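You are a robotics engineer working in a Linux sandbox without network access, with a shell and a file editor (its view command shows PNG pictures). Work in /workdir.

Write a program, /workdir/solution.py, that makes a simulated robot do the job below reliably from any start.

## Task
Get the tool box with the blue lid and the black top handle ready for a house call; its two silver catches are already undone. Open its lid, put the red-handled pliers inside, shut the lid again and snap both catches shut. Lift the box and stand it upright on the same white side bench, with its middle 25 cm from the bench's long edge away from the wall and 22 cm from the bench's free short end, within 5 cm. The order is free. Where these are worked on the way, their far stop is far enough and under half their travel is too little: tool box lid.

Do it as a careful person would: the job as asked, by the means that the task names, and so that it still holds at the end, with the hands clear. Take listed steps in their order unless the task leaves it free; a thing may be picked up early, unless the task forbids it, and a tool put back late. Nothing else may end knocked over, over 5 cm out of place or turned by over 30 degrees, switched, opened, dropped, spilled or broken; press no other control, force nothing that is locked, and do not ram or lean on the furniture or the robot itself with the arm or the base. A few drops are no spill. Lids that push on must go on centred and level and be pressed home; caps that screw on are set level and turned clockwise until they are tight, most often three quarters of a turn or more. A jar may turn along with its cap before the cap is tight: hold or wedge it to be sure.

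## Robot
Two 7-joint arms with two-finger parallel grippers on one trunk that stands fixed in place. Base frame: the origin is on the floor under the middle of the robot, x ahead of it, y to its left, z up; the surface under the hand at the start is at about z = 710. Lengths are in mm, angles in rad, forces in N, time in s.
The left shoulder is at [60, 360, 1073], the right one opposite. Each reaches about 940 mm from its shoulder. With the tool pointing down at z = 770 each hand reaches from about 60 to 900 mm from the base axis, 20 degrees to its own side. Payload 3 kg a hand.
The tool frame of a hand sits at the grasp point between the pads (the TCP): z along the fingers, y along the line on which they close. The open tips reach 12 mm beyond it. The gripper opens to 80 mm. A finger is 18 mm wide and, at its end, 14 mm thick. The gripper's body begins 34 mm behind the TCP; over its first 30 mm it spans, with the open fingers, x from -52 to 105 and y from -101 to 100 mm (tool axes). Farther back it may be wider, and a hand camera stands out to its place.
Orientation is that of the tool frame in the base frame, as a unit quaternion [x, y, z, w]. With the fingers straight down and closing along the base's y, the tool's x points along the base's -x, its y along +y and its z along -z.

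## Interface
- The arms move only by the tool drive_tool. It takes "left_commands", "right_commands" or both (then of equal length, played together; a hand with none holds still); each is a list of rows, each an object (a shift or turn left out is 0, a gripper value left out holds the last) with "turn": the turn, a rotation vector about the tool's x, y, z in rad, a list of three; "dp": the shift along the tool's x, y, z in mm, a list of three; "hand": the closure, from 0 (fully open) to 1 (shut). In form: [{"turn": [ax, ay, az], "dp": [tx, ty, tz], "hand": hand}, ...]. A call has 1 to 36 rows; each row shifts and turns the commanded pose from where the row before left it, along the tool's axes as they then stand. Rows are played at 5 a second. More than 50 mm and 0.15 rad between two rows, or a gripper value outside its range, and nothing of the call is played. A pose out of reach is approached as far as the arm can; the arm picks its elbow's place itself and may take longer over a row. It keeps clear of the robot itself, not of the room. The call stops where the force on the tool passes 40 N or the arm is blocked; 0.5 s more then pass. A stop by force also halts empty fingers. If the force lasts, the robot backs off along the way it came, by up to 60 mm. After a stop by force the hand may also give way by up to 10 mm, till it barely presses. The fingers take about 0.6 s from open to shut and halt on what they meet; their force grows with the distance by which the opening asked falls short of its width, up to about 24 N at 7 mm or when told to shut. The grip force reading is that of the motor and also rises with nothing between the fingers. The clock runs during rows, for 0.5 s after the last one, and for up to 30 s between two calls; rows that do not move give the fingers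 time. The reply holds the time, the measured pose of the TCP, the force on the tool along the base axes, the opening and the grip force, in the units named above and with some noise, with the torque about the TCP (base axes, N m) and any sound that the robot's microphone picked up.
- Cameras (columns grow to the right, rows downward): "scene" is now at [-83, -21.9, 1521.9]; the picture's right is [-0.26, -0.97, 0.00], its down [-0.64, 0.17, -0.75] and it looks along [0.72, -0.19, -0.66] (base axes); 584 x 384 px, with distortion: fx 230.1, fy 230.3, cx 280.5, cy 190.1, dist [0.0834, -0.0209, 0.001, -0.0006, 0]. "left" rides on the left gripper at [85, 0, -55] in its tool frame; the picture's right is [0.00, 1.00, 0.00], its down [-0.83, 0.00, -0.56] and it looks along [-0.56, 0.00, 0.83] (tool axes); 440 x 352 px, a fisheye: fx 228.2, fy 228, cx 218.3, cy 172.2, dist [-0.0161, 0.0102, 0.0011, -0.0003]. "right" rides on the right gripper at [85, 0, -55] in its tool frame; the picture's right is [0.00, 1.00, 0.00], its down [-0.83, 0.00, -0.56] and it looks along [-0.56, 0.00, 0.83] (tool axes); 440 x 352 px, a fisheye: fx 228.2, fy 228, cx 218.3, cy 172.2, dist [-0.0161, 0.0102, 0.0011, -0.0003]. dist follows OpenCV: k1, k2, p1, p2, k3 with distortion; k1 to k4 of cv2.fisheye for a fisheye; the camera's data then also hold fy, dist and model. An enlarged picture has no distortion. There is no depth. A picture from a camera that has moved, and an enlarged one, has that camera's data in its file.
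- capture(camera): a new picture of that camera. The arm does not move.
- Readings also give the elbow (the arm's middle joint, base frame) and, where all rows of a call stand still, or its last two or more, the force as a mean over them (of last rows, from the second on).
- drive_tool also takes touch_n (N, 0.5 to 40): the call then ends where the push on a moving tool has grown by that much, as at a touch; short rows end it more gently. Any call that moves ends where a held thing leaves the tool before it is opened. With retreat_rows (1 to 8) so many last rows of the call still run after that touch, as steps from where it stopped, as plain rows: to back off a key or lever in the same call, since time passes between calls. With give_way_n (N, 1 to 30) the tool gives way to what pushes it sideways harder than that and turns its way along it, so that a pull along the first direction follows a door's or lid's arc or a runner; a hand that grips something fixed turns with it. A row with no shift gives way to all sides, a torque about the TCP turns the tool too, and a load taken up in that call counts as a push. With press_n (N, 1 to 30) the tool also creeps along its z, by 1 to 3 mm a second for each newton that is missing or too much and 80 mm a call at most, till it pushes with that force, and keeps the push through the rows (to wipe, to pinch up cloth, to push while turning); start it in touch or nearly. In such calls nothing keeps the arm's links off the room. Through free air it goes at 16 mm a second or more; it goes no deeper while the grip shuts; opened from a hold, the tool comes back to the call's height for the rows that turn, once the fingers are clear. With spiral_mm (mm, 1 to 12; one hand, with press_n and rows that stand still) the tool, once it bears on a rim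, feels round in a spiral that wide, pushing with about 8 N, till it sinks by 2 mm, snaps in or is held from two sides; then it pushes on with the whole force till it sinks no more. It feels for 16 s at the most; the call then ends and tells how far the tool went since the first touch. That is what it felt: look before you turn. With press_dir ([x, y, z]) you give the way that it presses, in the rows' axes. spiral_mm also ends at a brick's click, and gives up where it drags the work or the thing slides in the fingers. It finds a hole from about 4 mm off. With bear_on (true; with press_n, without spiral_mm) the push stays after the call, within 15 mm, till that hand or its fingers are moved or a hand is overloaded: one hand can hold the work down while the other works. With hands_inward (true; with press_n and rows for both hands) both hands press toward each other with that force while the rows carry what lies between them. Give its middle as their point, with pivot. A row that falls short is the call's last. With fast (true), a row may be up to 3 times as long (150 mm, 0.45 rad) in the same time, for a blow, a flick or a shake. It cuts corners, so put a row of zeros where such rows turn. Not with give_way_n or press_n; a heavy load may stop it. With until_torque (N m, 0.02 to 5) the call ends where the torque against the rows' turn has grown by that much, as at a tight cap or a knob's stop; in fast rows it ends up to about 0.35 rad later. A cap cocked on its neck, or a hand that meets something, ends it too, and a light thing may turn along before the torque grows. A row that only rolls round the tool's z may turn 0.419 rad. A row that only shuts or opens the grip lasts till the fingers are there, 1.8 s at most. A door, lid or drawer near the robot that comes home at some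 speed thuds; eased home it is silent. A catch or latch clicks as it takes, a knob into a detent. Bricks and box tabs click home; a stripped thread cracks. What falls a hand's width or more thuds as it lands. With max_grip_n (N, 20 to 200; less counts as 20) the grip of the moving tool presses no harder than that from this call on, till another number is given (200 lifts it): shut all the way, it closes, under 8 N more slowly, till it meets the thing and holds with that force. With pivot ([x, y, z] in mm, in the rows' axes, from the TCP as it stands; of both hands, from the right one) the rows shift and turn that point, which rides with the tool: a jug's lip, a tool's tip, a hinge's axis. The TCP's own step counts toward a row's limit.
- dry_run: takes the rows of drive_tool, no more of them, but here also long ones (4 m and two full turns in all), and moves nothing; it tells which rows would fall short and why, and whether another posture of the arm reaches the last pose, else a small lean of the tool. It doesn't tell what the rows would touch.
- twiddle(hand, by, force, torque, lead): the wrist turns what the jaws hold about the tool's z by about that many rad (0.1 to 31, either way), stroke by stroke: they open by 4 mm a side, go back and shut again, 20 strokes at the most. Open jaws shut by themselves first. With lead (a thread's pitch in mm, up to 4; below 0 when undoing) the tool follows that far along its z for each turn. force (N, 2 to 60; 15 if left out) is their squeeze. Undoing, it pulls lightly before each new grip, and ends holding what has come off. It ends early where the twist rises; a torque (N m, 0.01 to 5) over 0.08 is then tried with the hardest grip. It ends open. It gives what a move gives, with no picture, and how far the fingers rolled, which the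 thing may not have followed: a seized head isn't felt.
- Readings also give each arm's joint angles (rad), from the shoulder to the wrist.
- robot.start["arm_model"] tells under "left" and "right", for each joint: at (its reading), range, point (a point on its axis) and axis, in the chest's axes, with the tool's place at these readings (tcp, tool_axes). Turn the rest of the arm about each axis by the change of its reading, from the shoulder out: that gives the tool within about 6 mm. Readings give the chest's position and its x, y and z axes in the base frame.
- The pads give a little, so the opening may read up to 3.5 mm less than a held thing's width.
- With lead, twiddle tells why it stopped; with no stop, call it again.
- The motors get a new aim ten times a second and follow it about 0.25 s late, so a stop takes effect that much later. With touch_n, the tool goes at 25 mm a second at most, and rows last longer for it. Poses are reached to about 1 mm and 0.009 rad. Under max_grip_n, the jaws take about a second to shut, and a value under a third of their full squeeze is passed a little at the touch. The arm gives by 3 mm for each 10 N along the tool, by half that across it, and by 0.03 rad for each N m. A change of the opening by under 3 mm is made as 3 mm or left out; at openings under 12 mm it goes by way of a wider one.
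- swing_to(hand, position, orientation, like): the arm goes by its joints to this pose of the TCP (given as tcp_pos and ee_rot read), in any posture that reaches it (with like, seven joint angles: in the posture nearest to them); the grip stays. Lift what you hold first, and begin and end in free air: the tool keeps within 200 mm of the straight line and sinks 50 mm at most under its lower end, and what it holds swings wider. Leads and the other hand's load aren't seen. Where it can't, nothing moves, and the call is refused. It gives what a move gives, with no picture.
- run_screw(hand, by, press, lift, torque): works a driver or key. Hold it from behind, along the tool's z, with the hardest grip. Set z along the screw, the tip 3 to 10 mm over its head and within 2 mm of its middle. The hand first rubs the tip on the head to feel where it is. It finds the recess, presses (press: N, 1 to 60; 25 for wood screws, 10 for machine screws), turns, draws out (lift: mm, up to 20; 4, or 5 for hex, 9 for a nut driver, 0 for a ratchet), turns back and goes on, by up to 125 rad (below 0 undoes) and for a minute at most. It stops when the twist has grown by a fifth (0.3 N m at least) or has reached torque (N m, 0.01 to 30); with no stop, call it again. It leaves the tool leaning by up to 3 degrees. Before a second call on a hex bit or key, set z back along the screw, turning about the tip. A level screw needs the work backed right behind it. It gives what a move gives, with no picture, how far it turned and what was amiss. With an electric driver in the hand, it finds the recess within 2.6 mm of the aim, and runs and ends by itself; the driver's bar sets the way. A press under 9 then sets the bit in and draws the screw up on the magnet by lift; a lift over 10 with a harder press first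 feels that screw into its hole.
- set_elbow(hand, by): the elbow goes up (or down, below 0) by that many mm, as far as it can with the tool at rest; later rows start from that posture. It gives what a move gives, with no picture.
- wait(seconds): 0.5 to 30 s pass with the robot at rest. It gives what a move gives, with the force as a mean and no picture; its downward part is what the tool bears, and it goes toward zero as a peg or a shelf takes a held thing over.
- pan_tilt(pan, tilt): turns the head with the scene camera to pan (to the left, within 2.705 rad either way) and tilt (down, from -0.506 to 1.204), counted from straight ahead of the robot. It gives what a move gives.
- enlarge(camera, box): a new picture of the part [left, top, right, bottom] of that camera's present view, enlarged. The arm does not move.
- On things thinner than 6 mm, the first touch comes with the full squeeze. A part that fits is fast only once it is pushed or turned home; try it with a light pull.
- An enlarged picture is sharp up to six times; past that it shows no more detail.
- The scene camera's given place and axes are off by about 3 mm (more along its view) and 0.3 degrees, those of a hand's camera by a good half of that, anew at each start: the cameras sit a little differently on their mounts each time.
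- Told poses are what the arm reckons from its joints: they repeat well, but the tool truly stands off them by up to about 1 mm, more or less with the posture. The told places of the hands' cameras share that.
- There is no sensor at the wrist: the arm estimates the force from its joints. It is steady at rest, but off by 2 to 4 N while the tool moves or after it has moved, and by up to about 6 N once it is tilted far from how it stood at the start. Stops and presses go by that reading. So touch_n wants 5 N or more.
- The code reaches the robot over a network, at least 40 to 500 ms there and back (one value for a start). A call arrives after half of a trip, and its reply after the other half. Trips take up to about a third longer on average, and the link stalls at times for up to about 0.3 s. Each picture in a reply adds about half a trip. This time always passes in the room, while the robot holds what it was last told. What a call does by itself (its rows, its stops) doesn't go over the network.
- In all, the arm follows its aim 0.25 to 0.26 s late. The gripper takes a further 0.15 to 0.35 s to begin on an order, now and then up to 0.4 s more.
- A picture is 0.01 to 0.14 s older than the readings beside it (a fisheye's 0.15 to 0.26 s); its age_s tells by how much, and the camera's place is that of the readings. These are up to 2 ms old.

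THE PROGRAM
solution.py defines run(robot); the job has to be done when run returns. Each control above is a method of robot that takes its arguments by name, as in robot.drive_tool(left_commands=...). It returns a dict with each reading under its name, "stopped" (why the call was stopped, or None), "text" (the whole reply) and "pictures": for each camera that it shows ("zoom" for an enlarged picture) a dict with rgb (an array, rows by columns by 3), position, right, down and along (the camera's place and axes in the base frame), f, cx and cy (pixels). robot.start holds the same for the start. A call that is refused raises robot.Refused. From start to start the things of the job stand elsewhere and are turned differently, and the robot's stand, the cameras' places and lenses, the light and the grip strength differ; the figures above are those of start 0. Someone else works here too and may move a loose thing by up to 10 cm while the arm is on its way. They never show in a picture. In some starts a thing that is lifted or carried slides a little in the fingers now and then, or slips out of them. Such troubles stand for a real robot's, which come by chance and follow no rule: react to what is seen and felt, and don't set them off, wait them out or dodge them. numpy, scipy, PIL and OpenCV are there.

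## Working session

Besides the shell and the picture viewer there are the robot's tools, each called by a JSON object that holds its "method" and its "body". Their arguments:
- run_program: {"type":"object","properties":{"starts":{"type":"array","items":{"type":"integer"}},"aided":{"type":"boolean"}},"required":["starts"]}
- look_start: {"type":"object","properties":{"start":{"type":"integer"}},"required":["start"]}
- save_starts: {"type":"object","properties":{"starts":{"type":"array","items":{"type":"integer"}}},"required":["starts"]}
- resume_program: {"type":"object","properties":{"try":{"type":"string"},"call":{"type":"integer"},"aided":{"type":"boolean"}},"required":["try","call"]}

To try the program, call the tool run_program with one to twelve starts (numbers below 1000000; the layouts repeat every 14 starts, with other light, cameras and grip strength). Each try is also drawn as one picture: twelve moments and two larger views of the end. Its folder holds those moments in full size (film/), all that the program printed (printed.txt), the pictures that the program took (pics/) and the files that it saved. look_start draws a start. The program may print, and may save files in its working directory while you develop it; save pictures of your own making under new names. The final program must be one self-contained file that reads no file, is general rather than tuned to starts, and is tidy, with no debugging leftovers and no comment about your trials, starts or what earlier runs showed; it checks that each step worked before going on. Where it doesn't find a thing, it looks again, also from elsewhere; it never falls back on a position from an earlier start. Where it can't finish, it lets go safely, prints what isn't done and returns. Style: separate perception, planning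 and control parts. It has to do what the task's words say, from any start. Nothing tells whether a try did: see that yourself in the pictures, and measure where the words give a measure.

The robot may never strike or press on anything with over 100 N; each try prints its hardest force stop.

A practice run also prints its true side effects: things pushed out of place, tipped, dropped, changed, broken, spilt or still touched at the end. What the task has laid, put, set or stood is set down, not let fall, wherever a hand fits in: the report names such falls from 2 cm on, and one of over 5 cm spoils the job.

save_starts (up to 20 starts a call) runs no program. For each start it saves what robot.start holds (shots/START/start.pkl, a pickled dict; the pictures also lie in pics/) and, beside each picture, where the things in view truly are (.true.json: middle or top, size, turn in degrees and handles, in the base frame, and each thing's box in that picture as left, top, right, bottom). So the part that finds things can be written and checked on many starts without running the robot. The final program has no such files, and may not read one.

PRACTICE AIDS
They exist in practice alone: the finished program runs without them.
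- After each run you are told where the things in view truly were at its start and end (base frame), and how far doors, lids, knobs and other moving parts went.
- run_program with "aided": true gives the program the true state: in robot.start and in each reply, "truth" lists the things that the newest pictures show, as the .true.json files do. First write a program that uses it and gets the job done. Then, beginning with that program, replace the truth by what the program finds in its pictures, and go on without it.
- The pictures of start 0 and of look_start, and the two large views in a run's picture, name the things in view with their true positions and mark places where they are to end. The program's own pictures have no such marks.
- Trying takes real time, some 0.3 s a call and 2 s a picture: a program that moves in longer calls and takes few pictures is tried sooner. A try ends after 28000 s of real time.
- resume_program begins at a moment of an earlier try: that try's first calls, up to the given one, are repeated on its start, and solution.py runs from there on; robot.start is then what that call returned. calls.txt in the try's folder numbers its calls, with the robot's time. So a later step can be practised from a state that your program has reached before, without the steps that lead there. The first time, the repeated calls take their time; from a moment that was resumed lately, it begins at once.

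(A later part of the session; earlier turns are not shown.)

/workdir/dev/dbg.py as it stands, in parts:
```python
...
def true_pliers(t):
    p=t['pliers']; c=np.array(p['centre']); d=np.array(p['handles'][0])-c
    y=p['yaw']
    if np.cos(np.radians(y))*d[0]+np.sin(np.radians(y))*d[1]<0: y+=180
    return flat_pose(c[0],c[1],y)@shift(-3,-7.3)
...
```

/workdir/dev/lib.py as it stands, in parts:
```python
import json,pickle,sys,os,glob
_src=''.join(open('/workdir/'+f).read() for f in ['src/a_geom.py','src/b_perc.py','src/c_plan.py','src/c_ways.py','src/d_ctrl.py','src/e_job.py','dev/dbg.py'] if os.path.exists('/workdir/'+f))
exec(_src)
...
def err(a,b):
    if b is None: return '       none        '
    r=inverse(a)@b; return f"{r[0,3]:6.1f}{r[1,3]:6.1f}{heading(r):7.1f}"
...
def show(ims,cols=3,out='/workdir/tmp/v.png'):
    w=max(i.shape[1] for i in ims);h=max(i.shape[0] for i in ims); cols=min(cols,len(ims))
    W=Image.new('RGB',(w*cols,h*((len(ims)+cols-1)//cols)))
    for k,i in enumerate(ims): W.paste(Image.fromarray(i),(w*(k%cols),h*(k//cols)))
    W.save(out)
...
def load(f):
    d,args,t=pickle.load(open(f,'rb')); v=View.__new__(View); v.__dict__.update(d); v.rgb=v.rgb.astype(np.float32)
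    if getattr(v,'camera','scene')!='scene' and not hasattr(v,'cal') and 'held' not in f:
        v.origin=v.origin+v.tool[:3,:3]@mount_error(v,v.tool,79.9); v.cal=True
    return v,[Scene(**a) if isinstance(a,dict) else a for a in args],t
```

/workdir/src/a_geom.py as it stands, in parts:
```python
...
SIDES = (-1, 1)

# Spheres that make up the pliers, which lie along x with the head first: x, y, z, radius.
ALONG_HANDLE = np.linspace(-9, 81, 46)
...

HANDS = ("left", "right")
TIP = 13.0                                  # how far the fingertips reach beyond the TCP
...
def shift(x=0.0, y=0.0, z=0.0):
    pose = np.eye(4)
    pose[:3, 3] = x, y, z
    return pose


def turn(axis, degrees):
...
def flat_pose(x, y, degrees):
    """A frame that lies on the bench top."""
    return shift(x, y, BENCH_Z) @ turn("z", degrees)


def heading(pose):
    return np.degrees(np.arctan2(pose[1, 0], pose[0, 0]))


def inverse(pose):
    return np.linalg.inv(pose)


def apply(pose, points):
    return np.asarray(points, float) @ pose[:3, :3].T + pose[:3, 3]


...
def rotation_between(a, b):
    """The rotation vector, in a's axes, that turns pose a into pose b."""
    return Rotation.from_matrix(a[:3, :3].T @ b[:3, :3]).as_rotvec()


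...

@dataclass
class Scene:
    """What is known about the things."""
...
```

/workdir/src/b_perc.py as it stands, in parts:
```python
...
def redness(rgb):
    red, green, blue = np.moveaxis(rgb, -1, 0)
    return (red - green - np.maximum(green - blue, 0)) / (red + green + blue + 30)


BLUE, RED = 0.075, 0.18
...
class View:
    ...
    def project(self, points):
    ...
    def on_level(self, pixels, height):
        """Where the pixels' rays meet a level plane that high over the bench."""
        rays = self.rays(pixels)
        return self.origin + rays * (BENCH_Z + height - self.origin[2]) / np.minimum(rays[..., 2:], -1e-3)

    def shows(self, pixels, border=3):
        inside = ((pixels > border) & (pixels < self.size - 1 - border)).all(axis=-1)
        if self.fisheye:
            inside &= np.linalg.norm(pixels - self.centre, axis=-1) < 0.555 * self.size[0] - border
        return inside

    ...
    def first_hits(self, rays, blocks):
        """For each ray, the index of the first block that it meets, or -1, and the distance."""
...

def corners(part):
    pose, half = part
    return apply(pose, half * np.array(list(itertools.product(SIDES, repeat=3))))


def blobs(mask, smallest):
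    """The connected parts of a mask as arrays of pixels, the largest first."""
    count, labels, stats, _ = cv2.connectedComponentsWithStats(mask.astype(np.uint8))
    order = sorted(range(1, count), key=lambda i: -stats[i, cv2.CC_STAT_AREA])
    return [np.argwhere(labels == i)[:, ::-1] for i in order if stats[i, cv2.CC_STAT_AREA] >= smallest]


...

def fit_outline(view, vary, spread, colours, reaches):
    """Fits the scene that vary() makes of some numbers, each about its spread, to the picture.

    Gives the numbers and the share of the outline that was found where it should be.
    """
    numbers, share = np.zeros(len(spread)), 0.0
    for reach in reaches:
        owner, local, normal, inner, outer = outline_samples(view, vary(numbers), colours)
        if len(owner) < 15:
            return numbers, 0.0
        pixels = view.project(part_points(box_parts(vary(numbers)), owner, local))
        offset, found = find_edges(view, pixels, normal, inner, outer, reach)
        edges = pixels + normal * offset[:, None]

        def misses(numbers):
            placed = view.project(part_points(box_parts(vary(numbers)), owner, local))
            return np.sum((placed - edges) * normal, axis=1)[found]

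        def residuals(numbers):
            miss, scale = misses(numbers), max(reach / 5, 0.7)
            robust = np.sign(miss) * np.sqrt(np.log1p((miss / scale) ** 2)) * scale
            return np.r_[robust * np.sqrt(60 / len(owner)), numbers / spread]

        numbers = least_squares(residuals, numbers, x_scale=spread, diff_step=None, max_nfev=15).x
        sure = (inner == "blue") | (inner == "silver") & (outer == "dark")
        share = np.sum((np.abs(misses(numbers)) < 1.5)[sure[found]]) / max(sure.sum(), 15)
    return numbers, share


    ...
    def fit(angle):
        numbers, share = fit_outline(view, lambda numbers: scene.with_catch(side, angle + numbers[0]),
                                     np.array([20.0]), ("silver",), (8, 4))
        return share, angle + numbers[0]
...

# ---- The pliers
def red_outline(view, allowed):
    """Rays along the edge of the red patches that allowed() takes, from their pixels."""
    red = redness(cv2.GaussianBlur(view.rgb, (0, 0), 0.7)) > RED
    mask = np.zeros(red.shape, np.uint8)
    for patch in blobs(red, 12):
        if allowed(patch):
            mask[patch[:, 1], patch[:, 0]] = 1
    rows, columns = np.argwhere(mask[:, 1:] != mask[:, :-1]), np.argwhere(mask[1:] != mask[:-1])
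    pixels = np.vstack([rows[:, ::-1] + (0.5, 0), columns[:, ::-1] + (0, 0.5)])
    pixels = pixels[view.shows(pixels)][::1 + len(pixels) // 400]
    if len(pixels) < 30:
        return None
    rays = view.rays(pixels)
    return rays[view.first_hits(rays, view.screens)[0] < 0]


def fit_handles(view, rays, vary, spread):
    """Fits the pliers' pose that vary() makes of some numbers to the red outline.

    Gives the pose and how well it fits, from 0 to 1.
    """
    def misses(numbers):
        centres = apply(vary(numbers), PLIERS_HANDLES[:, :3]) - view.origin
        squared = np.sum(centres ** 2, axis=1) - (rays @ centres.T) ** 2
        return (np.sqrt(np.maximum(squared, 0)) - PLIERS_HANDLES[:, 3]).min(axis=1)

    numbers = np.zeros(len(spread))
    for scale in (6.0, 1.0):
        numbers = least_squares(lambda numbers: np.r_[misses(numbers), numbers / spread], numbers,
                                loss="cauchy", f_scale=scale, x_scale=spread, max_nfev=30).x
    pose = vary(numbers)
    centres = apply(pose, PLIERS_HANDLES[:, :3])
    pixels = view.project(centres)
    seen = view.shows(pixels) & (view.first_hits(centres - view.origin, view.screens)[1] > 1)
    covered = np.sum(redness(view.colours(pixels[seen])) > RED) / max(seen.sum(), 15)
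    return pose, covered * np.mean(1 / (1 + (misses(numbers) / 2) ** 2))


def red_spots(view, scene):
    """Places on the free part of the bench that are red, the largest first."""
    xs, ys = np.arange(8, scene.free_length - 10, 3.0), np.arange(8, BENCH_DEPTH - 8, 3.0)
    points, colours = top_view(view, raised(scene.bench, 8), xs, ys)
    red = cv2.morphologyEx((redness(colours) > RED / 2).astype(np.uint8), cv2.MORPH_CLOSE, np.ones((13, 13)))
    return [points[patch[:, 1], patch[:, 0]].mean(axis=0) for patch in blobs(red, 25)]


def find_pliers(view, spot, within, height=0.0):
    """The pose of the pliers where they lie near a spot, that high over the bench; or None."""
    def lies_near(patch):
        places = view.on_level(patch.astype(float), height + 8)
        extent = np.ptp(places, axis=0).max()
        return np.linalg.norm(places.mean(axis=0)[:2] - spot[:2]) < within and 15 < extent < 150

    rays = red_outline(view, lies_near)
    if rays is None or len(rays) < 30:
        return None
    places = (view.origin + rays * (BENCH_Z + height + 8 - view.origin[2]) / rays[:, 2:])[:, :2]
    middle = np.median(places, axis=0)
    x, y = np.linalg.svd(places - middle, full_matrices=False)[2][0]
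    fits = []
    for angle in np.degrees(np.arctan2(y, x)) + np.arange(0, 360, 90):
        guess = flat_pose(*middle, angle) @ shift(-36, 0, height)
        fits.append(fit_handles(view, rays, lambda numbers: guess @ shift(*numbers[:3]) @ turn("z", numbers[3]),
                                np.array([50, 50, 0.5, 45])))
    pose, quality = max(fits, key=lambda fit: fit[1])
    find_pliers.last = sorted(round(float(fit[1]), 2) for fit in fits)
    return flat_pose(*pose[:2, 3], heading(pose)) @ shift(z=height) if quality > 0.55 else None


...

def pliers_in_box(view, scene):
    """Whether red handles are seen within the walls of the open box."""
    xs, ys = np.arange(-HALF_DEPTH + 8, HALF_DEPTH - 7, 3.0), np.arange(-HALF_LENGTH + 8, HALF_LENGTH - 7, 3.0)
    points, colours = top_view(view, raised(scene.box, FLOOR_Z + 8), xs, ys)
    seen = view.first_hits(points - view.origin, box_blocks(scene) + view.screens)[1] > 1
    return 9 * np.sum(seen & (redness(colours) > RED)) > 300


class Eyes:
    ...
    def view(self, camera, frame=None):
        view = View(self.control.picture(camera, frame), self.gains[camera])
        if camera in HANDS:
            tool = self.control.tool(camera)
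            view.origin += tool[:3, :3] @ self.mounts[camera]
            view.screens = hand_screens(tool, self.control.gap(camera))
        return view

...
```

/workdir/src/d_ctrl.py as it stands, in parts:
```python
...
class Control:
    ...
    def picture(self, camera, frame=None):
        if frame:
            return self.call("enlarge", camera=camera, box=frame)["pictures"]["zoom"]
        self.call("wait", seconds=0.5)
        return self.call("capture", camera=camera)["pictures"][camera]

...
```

View /workdir/tmp/v.png

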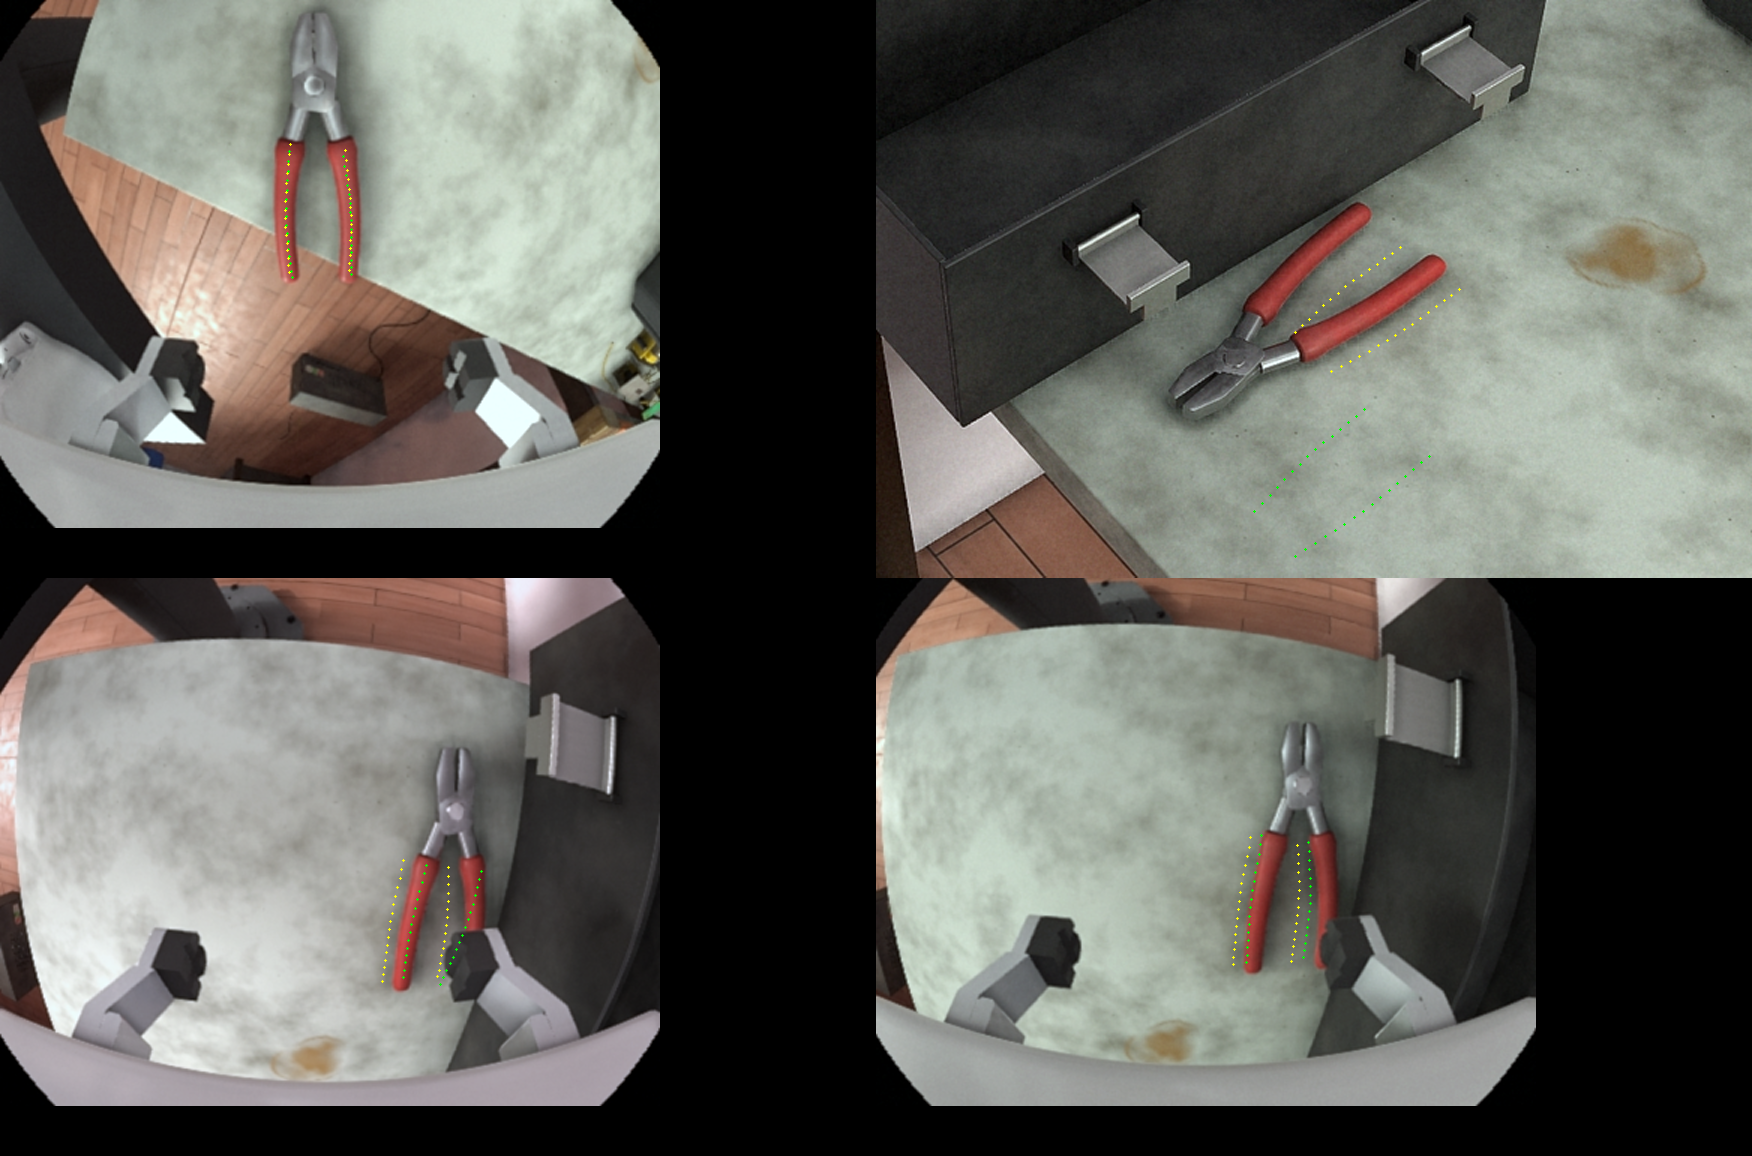

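```bash
cd /workdir; cat > tmp/p2.py <<'E'
exec(open('/workdir/dev/lib.py').read())
for f in ['runs/023_start2/14_pliers.pkl','runs/023_start2/27_pliers.pkl']:
    v,a,t=load(f); print(t.keys()); print({k:x for k,x in t.items() if 'plier' in k})
E
python3 tmp/p2.py; tail -30 runs/023_start2/printed.txt; ls runs/023_start2; head -c 1500 runs/023_start2/calls.txt
```

```text
dict_keys(['tool box lid', 'pliers', 'tool box', 'left tool box catch', 'right tool box catch', 'white side bench', 'portable television', 'small black monitor', 'cut red lead'])
{'pliers': {'name': 'pliers', 'centre': [390.0, -222.0, 718.0], 'size': [173.0, 40.0, 16.0], 'yaw': 75.0, 'tilt': 1, 'foot_top_z': [708.0, 727.0], 'handles': [[373.0, -259.0, 717.0]]}}
dict_keys(['tool box lid', 'pliers', 'tool box', 'left tool box catch', 'right tool box catch', 'white side bench', 'portable television', 'small black monitor', 'cut red lead'])
{'pliers': {'name': 'pliers', 'centre': [572.0, 9.0, 718.0], 'size': [173.0, 40.0, 16.0], 'yaw': 139.0, 'tilt': 179, 'foot_top_z': [708.0, 727.0], 'handles': [[607.0, -12.0, 717.0]]}}
 #19 scene pliers [np.float64(0.06), np.float64(0.08), np.float64(0.44), np.float64(0.6)] -91.8,-66.9,2.2deg
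[123] plan right 1.9 [25, 38, 180]
 #20 right pliers [np.float64(0.04), np.float64(0.05), np.float64(0.12), np.float64(0.68)] 76.4,9.8,172.4deg
Could not put the pliers in: neither arm can get there
 #22 scene box 0.90 dz 0.3 lid 105.0 prior -2.5,12.5,5.0deg fit -5.2,-2.6,0.5deg true lid 105.0
 #24 scene pliers [np.float64(0.08), np.float64(0.08), np.float64(0.4), np.float64(0.45)] none
 #26 scene pliers [np.float64(0.08), np.float64(0.09), np.float64(0.4), np.float64(0.62)] -81.7,-49.9,2.2deg
[158] plan left 0.6 [25, 38, 180]
 #27 left pliers [np.float64(0.04), np.float64(0.07), np.float64(0.09), np.float64(0.48)] none
Could not put the pliers in: the pliers are not where they were
 #29 scene box 0.87 dz 0.3 lid 105.0 prior 0.9,14.3,5.0deg fit -5.1,-2.6,0.5deg true lid 105.0
 #31 scene pliers [np.float64(0.08), np.float64(0.08), np.float64(0.42), np.float64(0.44)] none
 #33 scene pliers [np.float64(0.08), np.float64(0.08), np.float64(0.39), np.float64(0.6)] -82.1,-50.5,2.4deg
[190] plan left 0.7 [25, 38, 180]
 #34 left pliers [np.float64(0.04), np.float64(0.05), np.float64(0.17), np.float64(0.68)] -13.9,11.1,-1.2deg
Could not put the pliers in: neither arm can get there
 #36 scene box 0.85 dz 0.4 lid 105.0 prior -2.6,12.3,5.0deg fit -5.0,-2.5,0.5deg true lid 105.0
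 #38 scene pliers [np.float64(0.05), np.float64(0.07), np.float64(0.41), np.float64(0.42)] none
 #40 scene pliers [np.float64(0.06), np.float64(0.08), np.float64(0.44), np.float64(0.61)] -83.2,-51.7,2.5deg
[227] plan left 0.7 [25, 38, 180]
 #41 left pliers [np.float64(0.03), np.float64(0.04), np.float64(0.07), np.float64(0.71)] -4.8,5.2,1.3deg
Could not put the pliers in: neither arm can get there
 #43 scene box 0.88 dz 0.2 lid 105.0 prior -4.0,13.2,5.0deg fit -5.0,-2.6,0.5deg true lid 105.0
 #45 scene pliers [np.float64(0.08), np.float64(0.09), np.float64(0.41), np.float64(0.44)] none
 #47 scene pliers [np.float64(0.08), np.float64(0.09), np.float64(0.37), np.float64(0.6)] -82.2,-51.0,2.4deg
[263] plan left 0.7 [25, 38, 180]
 #48 left pliers [np.float64(0.03), np.float64(0.04), np.float64(0.16), np.float64(0.49)] none
Could not put the pliers in: the pliers are not where they were
 #50 scene box 0.88 dz 0.3 lid 105.0 prior -4.4,13.9,5.0deg fit -5.1,-2.5,0.5deg true lid 105.0
Not done: put the pliers in, shut the lid, snap the left catch, snap the right catch, carry the box to its place
02_box.pkl
04_box.pkl
06_pliers.pkl
07_box.pkl
09_box.pkl
11_pliers.pkl
12_box.pkl
13_box.pkl
14_pliers.pkl
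15_held.pkl
17_box.pkl
19_pliers.pkl
20_pliers.pkl
22_box.pkl
24_pliers.pkl
26_pliers.pkl
27_pliers.pkl
29_box.pkl
31_pliers.pkl
33_pliers.pkl
34_pliers.pkl
36_box.pkl
38_pliers.pkl
40_pliers.pkl
41_pliers.pkl
43_box.pkl
45_pliers.pkl
47_pliers.pkl
48_pliers.pkl
50_box.pkl
calls.txt
film
film.png
pics
printed.txt
solution.py
1 1.8 s swing_to
2 3.4 s swing_to
3 5.5 s swing_to
4 6.6 s pan_tilt
5 7.6 s wait
6 7.7 s capture
7 7.8 s enlarge
8 10.5 s pan_tilt
9 11.5 s wait
10 11.6 s capture
11 11.7 s enlarge
12 13.0 s pan_tilt
13 14.1 s wait
14 14.1 s capture
15 14.2 s enlarge
16 22.0 s swing_to
17 24.5 s swing_to
18 25.6 s wait
19 25.6 s capture
20 29.2 s drive_tool
21 32.1 s drive_tool
22 33.2 s drive_tool
23 35.0 s drive_tool
24 36.5 s swing_to
25 38.0 s swing_to
26 39.4 s swing_to
27 40.9 s swing_to
28 41.9 s pan_tilt
29 43.0 s wait
30 43.0 s capture
31 43.2 s enlarge
32 44.5 s pan_tilt
33 45.5 s wait
34 45.6 s capture
35 45.7 s enlarge
36 53.0 s swing_to
37 54.8 s swing_to
38 55.8 s wait
39 55.9 s capture
40 58.7 s drive_tool
41 61.3 s drive_tool
42 62.8 s drive_tool
43 70.6 s drive_tool
44 71.7 s drive_tool
45 73.7 s drive_tool
46 75.6 s drive_tool
47 76.7 s wait
48 76.8 s capture
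49 88.0 s swing_to
50 90.5 s swing_to
51 91.5 s wait
52 91.6 s capture
53 94.7 s drive_tool
54 97.0 s drive_tool
55 99.1 s drive_tool
56 102.0 s drive_tool
57 103.1 s wait
58 103.1 s capture
59 108.4 s drive_tool
60 110.3 s drive_tool
61 113.3 s drive_tool
62 115.8 s swing_to
63 118.3 s swing_to
64 119.4 s pan_tilt
65 120.4 s wait
66 120.5 s capture
67 120.6 s enlarge
68 121.9 s pan_tilt
69 123.0 s wait
70 123.0 s capture
71 123.1 s enlarge
72 139.2 s swing_to
73 141.1 s swing_to
74 142.1 s wait
75 142.2 s capture
76 147.5 s swing_to
77 150.1 s swing_to
78 151.2 s pan_tilt
79 152.2 s wait
80 152.3 s capture
81 152.4 s e
```

```bash
cd /workdir; python3 - <<'E'
import re
p='src/a_geom.py'; s=open(p).read()
old=s[s.index("# Spheres that make up the pliers"):s.index("HANDS = (")]
new='''# Spheres that make up the shut pliers, which lie along x with the head first: x, y, z, radius.
ALONG_HANDLE = np.linspace(-9, 81, 46)
PLIERS_HANDLES = np.vstack([np.column_stack([
    ALONG_HANDLE, side * np.interp(ALONG_HANDLE, (-9, 3, 23, 43), (15.3, 16.6, 19.4, 20.7)),
    np.full(46, 8.0), np.interp(ALONG_HANDLE, (-7, 3, 23), (7.8, 7.0, 6.3))]) for side in SIDES])
PLIERS_BULK = np.vstack([PLIERS_HANDLES[::9], [(-80, 0, 8, 7), (-62, 0, 8, 12), (-42, 0, 8, 12)]])
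PLIERS_PIVOT, PLIERS_WIDTH = -45.0, 54.0

'''
s=s.replace(old,new)
s=s.replace('''@dataclass
class Scene:''','''def handle_centres(spread):
    """The centres of the handles' spheres when the pliers stand open by so many degrees."""
    return np.vstack([apply(shift(PLIERS_PIVOT) @ turn("z", side * spread / 2) @ shift(-PLIERS_PIVOT), half)
                      for side, half in zip(SIDES, np.split(PLIERS_HANDLES[:, :3], 2))])


@dataclass
class Scene:''')
open(p,'w').write(s)

p='src/b_perc.py'; s=open(p).read()
s=s.replace('''def corners(part):''','''def softened(misses, scale):
    """Residuals for a least-squares fit in which the misses far over the scale count little."""
    return np.sign(misses) * np.sqrt(np.log1p((misses / scale) ** 2)) * scale


def corners(part):''')
s=s.replace('''            miss, scale = misses(numbers), max(reach / 5, 0.7)
            robust = np.sign(miss) * np.sqrt(np.log1p((miss / scale) ** 2)) * scale
            return np.r_[robust * np.sqrt(60 / len(owner)), numbers / spread]

        numbers = least_squares(residuals, numbers, x_scale=spread, diff_step=None, max_nfev=15).x''','''            soft = softened(misses(numbers), max(reach / 5, 0.7))
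            return np.r_[soft * np.sqrt(60 / len(owner)), numbers / scales]

        numbers = least_squares(residuals, numbers, x_scale=scales, max_nfev=15).x''')
s=s.replace('''def fit_outline(view, vary, spread, colours, reaches):
    """Fits the scene that vary() makes of some numbers, each about its spread, to the picture.''','''def fit_outline(view, vary, scales, colours, reaches):
    """Fits the scene that vary() makes of some numbers, each about its scale, to the picture.''')
s=s.replace("numbers, share = np.zeros(len(spread)), 0.0","numbers, share = np.zeros(len(scales)), 0.0")
old=s[s.index("# ---- The pliers"):s.index("def red_spots")]
new='''# ---- The pliers
def red_mask(view, allowed):
    """The red patches that allowed() takes, from their pixels, with their highlights filled in."""
    mask = np.zeros(view.rgb.shape[:2], np.uint8)
    for patch in blobs(redness(cv2.GaussianBlur(view.rgb, (0, 0), 0.7)) > RED, 12):
        if allowed(patch):
            mask[patch[:, 1], patch[:, 0]] = 1
    outlines = cv2.findContours(mask, cv2.RETR_EXTERNAL, cv2.CHAIN_APPROX_NONE)[0]
    return cv2.drawContours(mask, outlines, -1, 1, cv2.FILLED)


def edge_rays(view, mask):
    """Rays along the edge of a mask, where the hand is not in the way."""
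    rows, columns = np.argwhere(mask[:, 1:] != mask[:, :-1]), np.argwhere(mask[1:] != mask[:-1])
    pixels = np.vstack([rows[:, ::-1] + (0.5, 0), columns[:, ::-1] + (0, 0.5)])
    pixels = pixels[view.shows(pixels)][::1 + len(pixels) // 400]
    rays = view.rays(pixels) if len(pixels) else np.empty((0, 3))
    return rays[view.first_hits(rays, view.screens)[0] < 0]


def fit_handles(view, mask, vary, scales):
    """Fits the pliers' pose and spread that vary() makes of some numbers to a mask's outline.

    Gives how well they fit, from 0 to 1, the pose and the spread.
    """
    def centres(numbers):
        pose, spread = vary(numbers)
        return apply(pose, handle_centres(spread))

    def misses(numbers):
        sights = centres(numbers) - view.origin
        squared = np.sum(sights ** 2, axis=1) - (rays @ sights.T) ** 2
        return (np.sqrt(np.maximum(squared, 0)) - PLIERS_HANDLES[:, 3]).min(axis=1)

    def residuals(numbers, scale):
        return np.r_[softened(misses(numbers), scale) * np.sqrt(60 / len(rays)), numbers / scales]

    rays, numbers = edge_rays(view, mask), np.zeros(len(scales))
    if len(rays) < 30:
        return 0.0, *vary(numbers)
    for scale in (6.0, 1.0):
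        numbers = least_squares(residuals, numbers, x_scale=scales, max_nfev=30, args=(scale,)).x
    pixels = view.project(centres(numbers))
    seen = view.shows(pixels) & (view.first_hits(centres(numbers) - view.origin, view.screens)[1] > 1)
    covered = mask[tuple(np.round(pixels[seen]).astype(int).T[::-1])].sum() / max(seen.sum(), 15)
    return covered * np.mean(1 / (1 + (misses(numbers) / 2) ** 2)), *vary(numbers)


'''
s=s.replace(old,new)
old=s[s.index("def find_pliers("):s.index("def pliers_in_box")]
new='''def find_pliers(view, spot, within):
    """The pose and the spread of the pliers where they lie on the bench near a spot; or None."""
    def lies_near(patch):
        places = view.on_level(patch.astype(float), 8)
        extent = np.ptp(places, axis=0).max()
        return np.linalg.norm(places.mean(axis=0)[:2] - spot[:2]) < within and 15 < extent < 150

    def vary(angle, numbers):
        x, y, z, swivel, spread = numbers
        return flat_pose(*middle, angle + swivel) @ shift(x - 36, y, z), spread

    mask = red_mask(view, lies_near)
    if mask.sum() < 60:
        return None
    places = view.on_level(np.argwhere(mask)[::5, ::-1].astype(float), 8)[:, :2]
    middle = places.mean(axis=0)
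    x, y = np.linalg.svd(places - middle, full_matrices=False)[2][0]
    fits = [fit_handles(view, mask, partial(vary, angle), np.array([50, 50, 1, 45, 6]))
            for angle in np.degrees(np.arctan2(y, x)) + np.arange(0, 360, 45)]
    quality, pose, spread = max(fits, key=lambda fit: fit[0])
    find_pliers.last = sorted(round(float(fit[0]), 2) for fit in fits)
    return (flat_pose(*pose[:2, 3], heading(pose)), spread) if quality > 0.65 else None


def find_held_pliers(view, tool, load):
    """The pliers' pose in the tool's frame, starting from how they were taken; or None."""
    def vary(numbers):
        x, y, z, droop, swivel = numbers
        return tool @ shift(x, y, z) @ turn("y", droop) @ turn("z", swivel) @ load, 0.0

    quality, pose, _ = fit_handles(view, red_mask(view, lambda patch: len(patch) > 250), vary,
                                   np.array([10, 2, 4, 15, 3]))
    find_held_pliers.last = quality
    return inverse(tool) @ pose if quality > 0.5 else None


'''
s=s.replace(old,new)
open(p,'w').write(s)
E
cat > tmp/p1.py <<'E'
exec(open('/workdir/dev/lib.py').read())
import time
ims=[]
for f in sorted(glob.glob('runs/*/*_pliers.pkl')):
    v,a,t=load(f); t0=time.time(); find_pliers.last=None; r=find_pliers(v,*a[:2]); r,sp=r or (None,0)
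    print(f,v.camera,find_pliers.last,err(true_pliers(t),r) if 'pliers' in t else r is not None, f"spread {sp:.1f}",t.get('pliers',{}).get('tilt'), f"{time.time()-t0:.2f}")
    if any(k in f for k in sys.argv[1:]):
        im=cv2.resize(v.rgb.clip(0,255).astype(np.uint8),None,fx=1.5,fy=1.5,interpolation=cv2.INTER_CUBIC)
        if r is not None:
            for p in v.project(apply(r,np.vstack([handle_centres(sp)[::3],[(-45,0,16),(-87,0,8)]]))): cv2.circle(im,tuple(np.round((p+.5)*1.5-.5).astype(int)),1,(0,255,0),-1)
        ims.append(im)
for f in sorted(glob.glob('runs/*/*_held.pkl')):
    v,a,t=load(f); r=find_held_pliers(v,*a); d=None if r is None else inverse(a[1])@r
    print(f,find_held_pliers.last,None if d is None else (d[:3,3],np.degrees(rotation_between(np.eye(4),d))),t['pliers']['tilt'])
    if any(k in f for k in sys.argv[1:]):
        im=cv2.resize(v.rgb.clip(0,255).astype(np.uint8),None,fx=1.5,fy=1.5,interpolation=cv2.INTER_CUBIC)
        if r is not None:
            for p in v.project(apply(a[0]@r,np.vstack([handle_centres(0)[::3],[(-45,0,16),(-87,0,8)]]))): cv2.circle(im,tuple(np.round((p+.5)*1.5-.5).astype(int)),1,(0,255,0),-1)
        ims.append(im)
if ims: show(ims,2)
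E
python3 tmp/p1.py 023_start2/19 023_start2/20 023_start2/15 023_start2/14
```

```text
runs/022_start1/04_pliers.pkl scene [0.14, 0.15, 0.48, 0.51, 0.51, 0.97, 0.97, 0.97]   -1.7   2.5   -0.7 spread 0.1 1 0.68
runs/022_start1/09_pliers.pkl scene [0.14, 0.15, 0.48, 0.51, 0.51, 0.97, 0.97, 0.97]   -1.8   2.5   -0.6 spread 0.2 1 0.64
runs/022_start1/14_pliers.pkl scene [0.12, 0.13, 0.46, 0.51, 0.51, 0.97, 0.97, 0.97]   -1.8   2.5   -0.6 spread 0.2 1 0.63
runs/022_start1/19_pliers.pkl scene [0.13, 0.14, 0.48, 0.51, 0.51, 0.97, 0.97, 0.97]   -1.8   2.5   -0.6 spread 0.1 1 0.69
runs/022_start1/24_pliers.pkl scene [0.14, 0.14, 0.49, 0.49, 0.51, 0.97, 0.97, 0.97]   -1.8   2.5   -0.7 spread 0.1 1 0.63
runs/022_start1/29_pliers.pkl scene [0.14, 0.15, 0.49, 0.51, 0.51, 0.97, 0.97, 0.97]   -1.8   2.5   -0.7 spread 0.1 1 0.64
runs/023_start2/06_pliers.pkl scene [0.13, 0.14, 0.54, 0.54, 0.54, 0.93, 0.93, 0.93]    0.3   4.1   -0.1 spread 0.3 1 0.54
runs/023_start2/11_pliers.pkl scene [0.08, 0.13, 0.54, 0.54, 0.54, 0.92, 0.92, 0.92]    0.0   4.0   -0.1 spread 0.3 1 0.55
runs/023_start2/14_pliers.pkl left [0.07, 0.08, 0.1, 0.11, 0.44, 0.44, 0.48, 0.85]    4.3  -0.6    1.4 spread 0.2 1 0.53
runs/023_start2/19_pliers.pkl scene [0.11, 0.11, 0.11, 0.11, 0.11, 0.13, 0.41, 0.92]    4.0  23.0    2.2 spread 6.1 179 0.62
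runs/023_start2/20_pliers.pkl right [0.1, 0.14, 0.16, 0.16, 0.17, 0.17, 0.72, 0.91]    4.1  17.3    1.7 spread 5.6 179 0.55
runs/023_start2/24_pliers.pkl scene [0.11, 0.11, 0.11, 0.11, 0.12, 0.12, 0.42, 0.92]    3.6  23.1    2.1 spread 6.1 179 0.60
runs/023_start2/26_pliers.pkl scene [0.1, 0.11, 0.11, 0.11, 0.11, 0.13, 0.41, 0.91]    2.7  23.8    2.1 spread 6.1 179 0.60
runs/023_start2/27_pliers.pkl left [0.11, 0.13, 0.14, 0.14, 0.15, 0.16, 0.16, 0.47]        none         spread 0.0 179 0.47
runs/023_start2/31_pliers.pkl scene [0.11, 0.11, 0.11, 0.12, 0.12, 0.39, 0.43, 0.92]    3.7  23.0    2.2 spread 6.0 179 0.62
runs/023_start2/33_pliers.pkl scene [0.11, 0.11, 0.11, 0.11, 0.12, 0.12, 0.41, 0.91]    2.6  23.7    2.2 spread 6.0 179 0.65
runs/023_start2/34_pliers.pkl left [0.13, 0.14, 0.14, 0.15, 0.16, 0.16, 0.28, 0.47]        none         spread 0.0 179 0.49
runs/023_start2/38_pliers.pkl scene [0.11, 0.11, 0.11, 0.12, 0.12, 0.13, 0.43, 0.92]    3.7  23.2    2.0 spread 6.0 179 0.62
runs/023_start2/40_pliers.pkl scene [0.09, 0.1, 0.11, 0.11, 0.12, 0.12, 0.4, 0.92]    3.1  23.8    2.1 spread 6.1 179 0.64
runs/023_start2/41_pliers.pkl left [0.14, 0.14, 0.14, 0.14, 0.14, 0.15, 0.16, 0.16]        none         spread 0.0 179 0.48
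runs/023_start2/45_pliers.pkl scene [0.1, 0.11, 0.11, 0.11, 0.12, 0.12, 0.43, 0.92]    3.3  23.0    2.2 spread 6.0 179 0.63
runs/023_start2/47_pliers.pkl scene [0.1, 0.1, 0.11, 0.11, 0.13, 0.13, 0.4, 0.91]    2.7  23.8    2.2 spread 6.1 179 0.65
runs/023_start2/48_pliers.pkl left [0.07, 0.13, 0.14, 0.15, 0.15, 0.15, 0.15, 0.47]        none         spread 0.0 179 0.52
runs/023_start2/15_held.pkl 0.5321393875288275 (array([ 0.8, -1.1, -0.3]), array([-0. ,  2.8, -1.4])) 1
```

View /workdir/tmp/v.png

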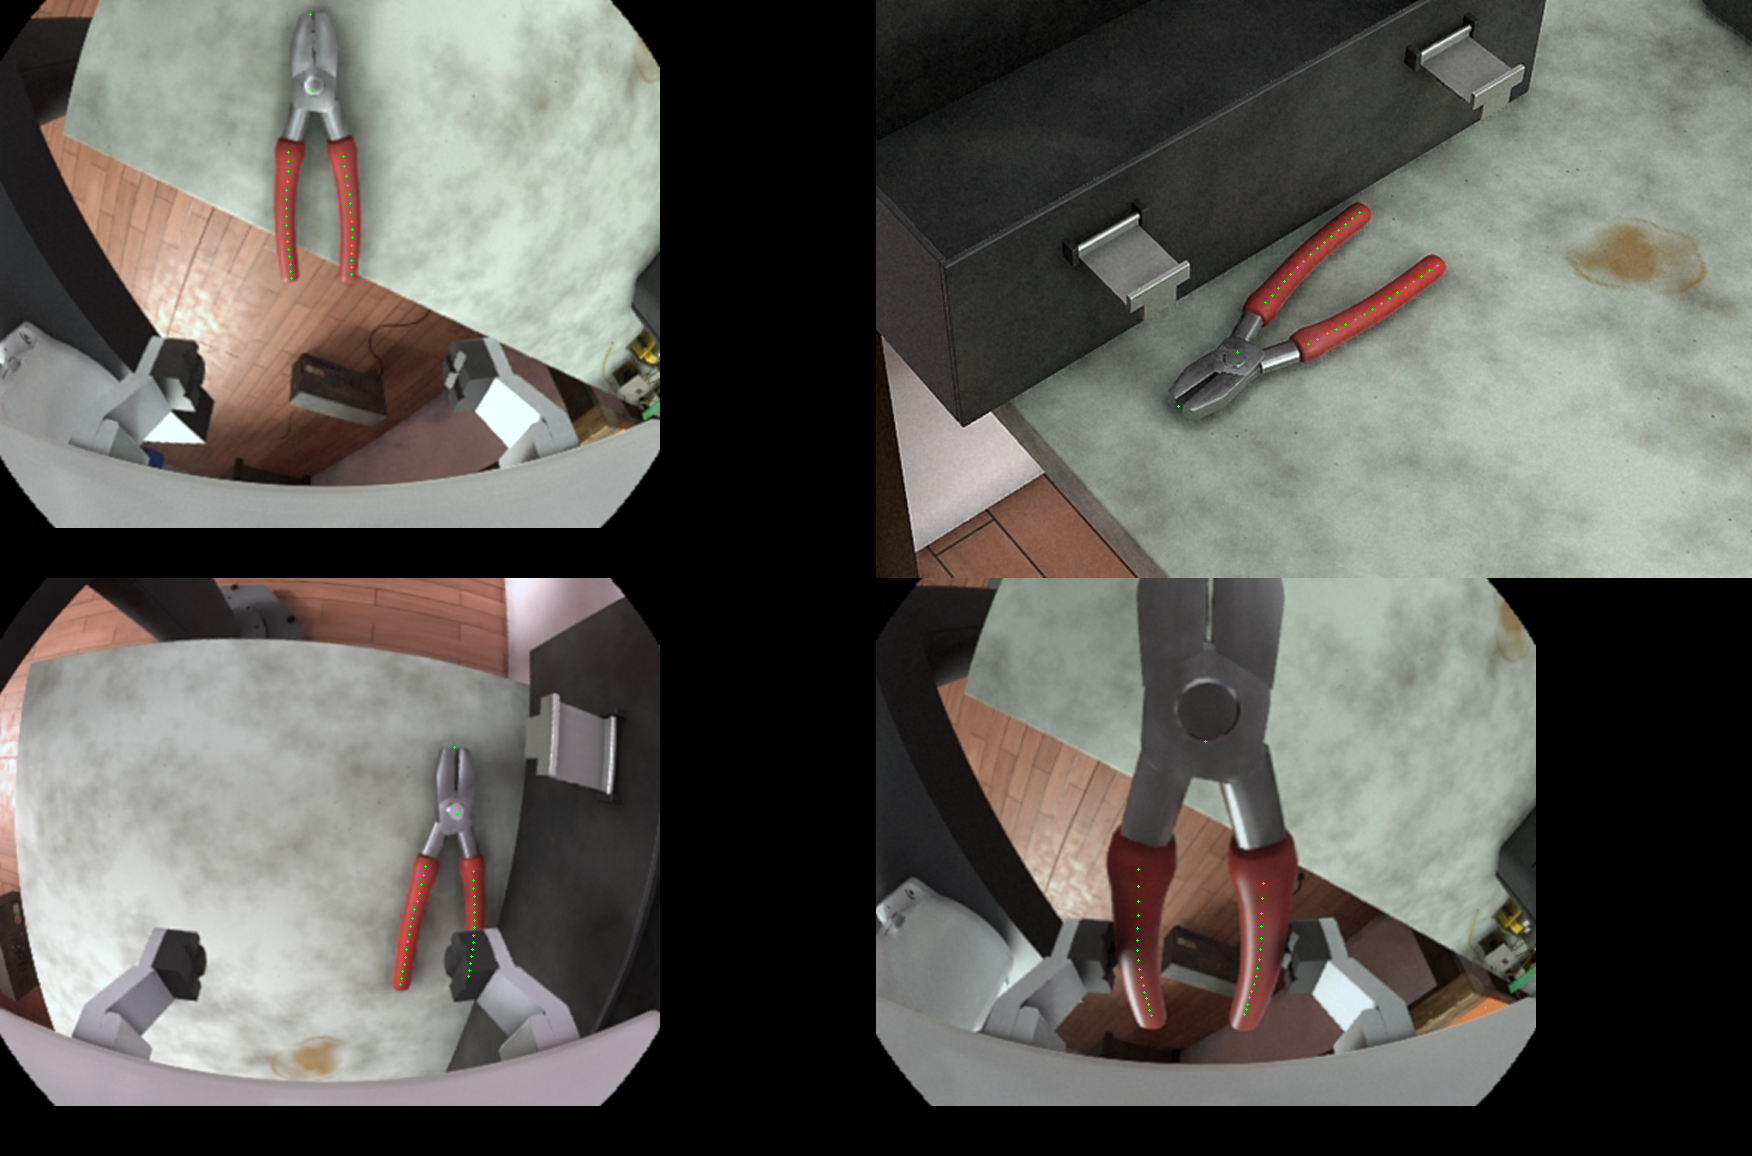

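```bash
cd /workdir; cat > tmp/p3.py <<'E'
exec(open('/workdir/dev/lib.py').read())
ims=[]
_rm=red_mask
def red_mask(v,a):
    m=_rm(v,a); im=v.rgb.clip(0,255).astype(np.uint8).copy(); e=cv2.morphologyEx(m,cv2.MORPH_GRADIENT,np.ones((2,2),np.uint8))>0; im[e]=(0,255,0)
    ims.append(cv2.resize(im,None,fx=1.5,fy=1.5)); return m
for f in sys.argv[1:]:
    v,a,t=load(f)
    print(find_held_pliers(v,*a) is None if 'held' in f else find_pliers(v,*a[:2]) is None)
show(ims,2)
E
python3 tmp/p3.py runs/023_start2/{27,41,14}_pliers.pkl runs/023_start2/15_held.pkl
```

```text
True
True
False
False
```

View /workdir/tmp/v.png

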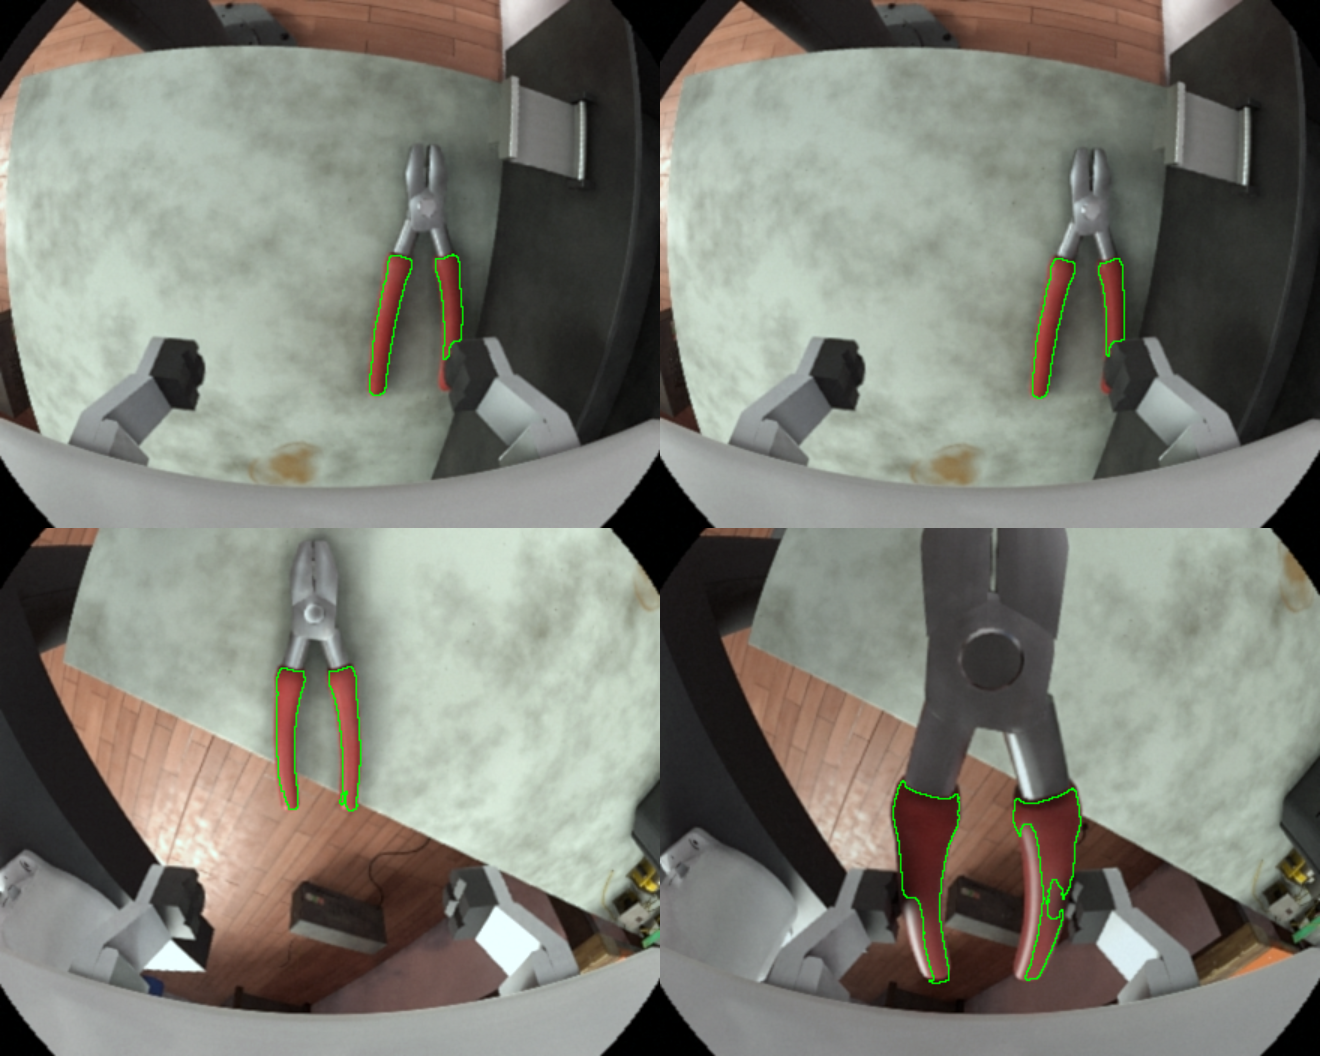

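```bash
cd /workdir; python3 - <<'E'
p='src/b_perc.py'; s=open(p).read()
old=s[s.index("    def misses(numbers):\n        sights"):s.index("    pixels = view.project(centres(numbers))")]
new='''    def misses(numbers, radii):
        sights = centres(numbers) - view.origin
        squared = np.sum(sights ** 2, axis=1) - (rays @ sights.T) ** 2
        return (np.sqrt(np.maximum(squared, 0)) - radii).min(axis=1)

    def residuals(numbers, radii, scale):
        return np.r_[softened(misses(numbers, radii), scale) * np.sqrt(60 / len(rays)), numbers / scales]

    rays, numbers, radii = edge_rays(view, mask), np.zeros(len(scales)), PLIERS_HANDLES[:, 3]
    if len(rays) < 30:
        return 0.0, *vary(numbers)
    for stage in ((radii / 2, 20.0), (radii, 3.0), (radii, 1.0)):      # thin handles fall into place first
        numbers = least_squares(residuals, numbers, x_scale=scales / 10, max_nfev=25, args=stage).x
'''
s=s.replace(old,new).replace("(misses(numbers) / 2) ** 2)), *vary","(misses(numbers, radii) / 2) ** 2)), *vary")
open(p,'w').write(s)
E
python3 tmp/p1.py
```

```text
runs/022_start1/04_pliers.pkl scene [0.51, 0.51, 0.51, 0.51, 0.97, 0.97, 0.97, 0.97]   -1.7   2.5   -0.7 spread 0.1 1 0.73
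runs/022_start1/09_pliers.pkl scene [0.51, 0.51, 0.51, 0.51, 0.97, 0.97, 0.97, 0.97]   -1.8   2.5   -0.6 spread 0.2 1 0.69
runs/022_start1/14_pliers.pkl scene [0.51, 0.51, 0.51, 0.51, 0.97, 0.97, 0.97, 0.97]   -1.8   2.5   -0.6 spread 0.2 1 0.82
runs/022_start1/19_pliers.pkl scene [0.51, 0.51, 0.51, 0.51, 0.97, 0.97, 0.97, 0.97]   -1.8   2.5   -0.6 spread 0.1 1 0.73
runs/022_start1/24_pliers.pkl scene [0.51, 0.51, 0.51, 0.51, 0.97, 0.97, 0.97, 0.97]   -1.8   2.5   -0.7 spread 0.1 1 0.73
runs/022_start1/29_pliers.pkl scene [0.52, 0.52, 0.52, 0.52, 0.97, 0.97, 0.97, 0.97]   -1.8   2.5   -0.7 spread 0.1 1 0.69
runs/023_start2/06_pliers.pkl scene [0.54, 0.54, 0.54, 0.54, 0.93, 0.93, 0.93, 0.93]    0.3   4.1   -0.1 spread 0.3 1 0.62
runs/023_start2/11_pliers.pkl scene [0.54, 0.54, 0.54, 0.54, 0.92, 0.92, 0.92, 0.92]    0.0   4.0   -0.1 spread 0.3 1 0.68
runs/023_start2/14_pliers.pkl left [0.1, 0.11, 0.48, 0.48, 0.48, 0.85, 0.85, 0.85]    4.3  -0.6    1.5 spread 0.2 1 0.72
runs/023_start2/19_pliers.pkl scene [0.11, 0.13, 0.13, 0.41, 0.42, 0.92, 0.92, 0.92]    4.0  23.1    2.2 spread 6.1 179 0.70
runs/023_start2/20_pliers.pkl right [0.16, 0.16, 0.17, 0.17, 0.17, 0.72, 0.91, 0.91]    4.1  17.3    1.7 spread 5.6 179 0.70
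runs/023_start2/24_pliers.pkl scene [0.09, 0.11, 0.12, 0.12, 0.12, 0.42, 0.92, 0.92]    3.6  23.1    2.1 spread 6.1 179 0.77
runs/023_start2/26_pliers.pkl scene [0.11, 0.12, 0.13, 0.4, 0.41, 0.91, 0.91, 0.91]    2.7  23.8    2.1 spread 6.1 179 0.74
runs/023_start2/27_pliers.pkl left [0.39, 0.39, 0.39, 0.39, 0.47, 0.47, 0.47, 0.47]        none         spread 0.0 179 0.62
runs/023_start2/31_pliers.pkl scene [0.12, 0.12, 0.43, 0.43, 0.43, 0.92, 0.92, 0.92]    3.7  23.0    2.2 spread 6.0 179 0.81
runs/023_start2/33_pliers.pkl scene [0.11, 0.11, 0.12, 0.12, 0.12, 0.41, 0.91, 0.91]    2.6  23.7    2.2 spread 6.0 179 0.85
runs/023_start2/34_pliers.pkl left [0.39, 0.39, 0.39, 0.47, 0.47, 0.47, 0.47, 0.91]    4.1  16.9    2.4 spread 5.8 179 0.64
runs/023_start2/38_pliers.pkl scene [0.08, 0.11, 0.13, 0.43, 0.43, 0.92, 0.92, 0.92]    3.7  23.2    2.0 spread 6.0 179 0.81
runs/023_start2/40_pliers.pkl scene [0.11, 0.11, 0.11, 0.12, 0.4, 0.92, 0.92, 0.92]    3.1  23.8    2.1 spread 6.1 179 0.80
runs/023_start2/41_pliers.pkl left [0.39, 0.39, 0.39, 0.39, 0.45, 0.45, 0.45, 0.45]        none         spread 0.0 179 0.56
runs/023_start2/45_pliers.pkl scene [0.1, 0.11, 0.13, 0.13, 0.43, 0.92, 0.92, 0.92]    3.3  23.0    2.2 spread 6.0 179 0.79
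runs/023_start2/47_pliers.pkl scene [0.1, 0.11, 0.11, 0.13, 0.4, 0.91, 0.91, 0.91]    2.7  23.8    2.2 spread 6.1 179 0.81
runs/023_start2/48_pliers.pkl left [0.4, 0.4, 0.4, 0.4, 0.47, 0.47, 0.47, 0.47]        none         spread 0.0 179 0.57
runs/023_start2/15_held.pkl 0.5321111356248478 (array([ 0.8, -1.1, -0.3]), array([-0. ,  2.8, -1.4])) 1
```

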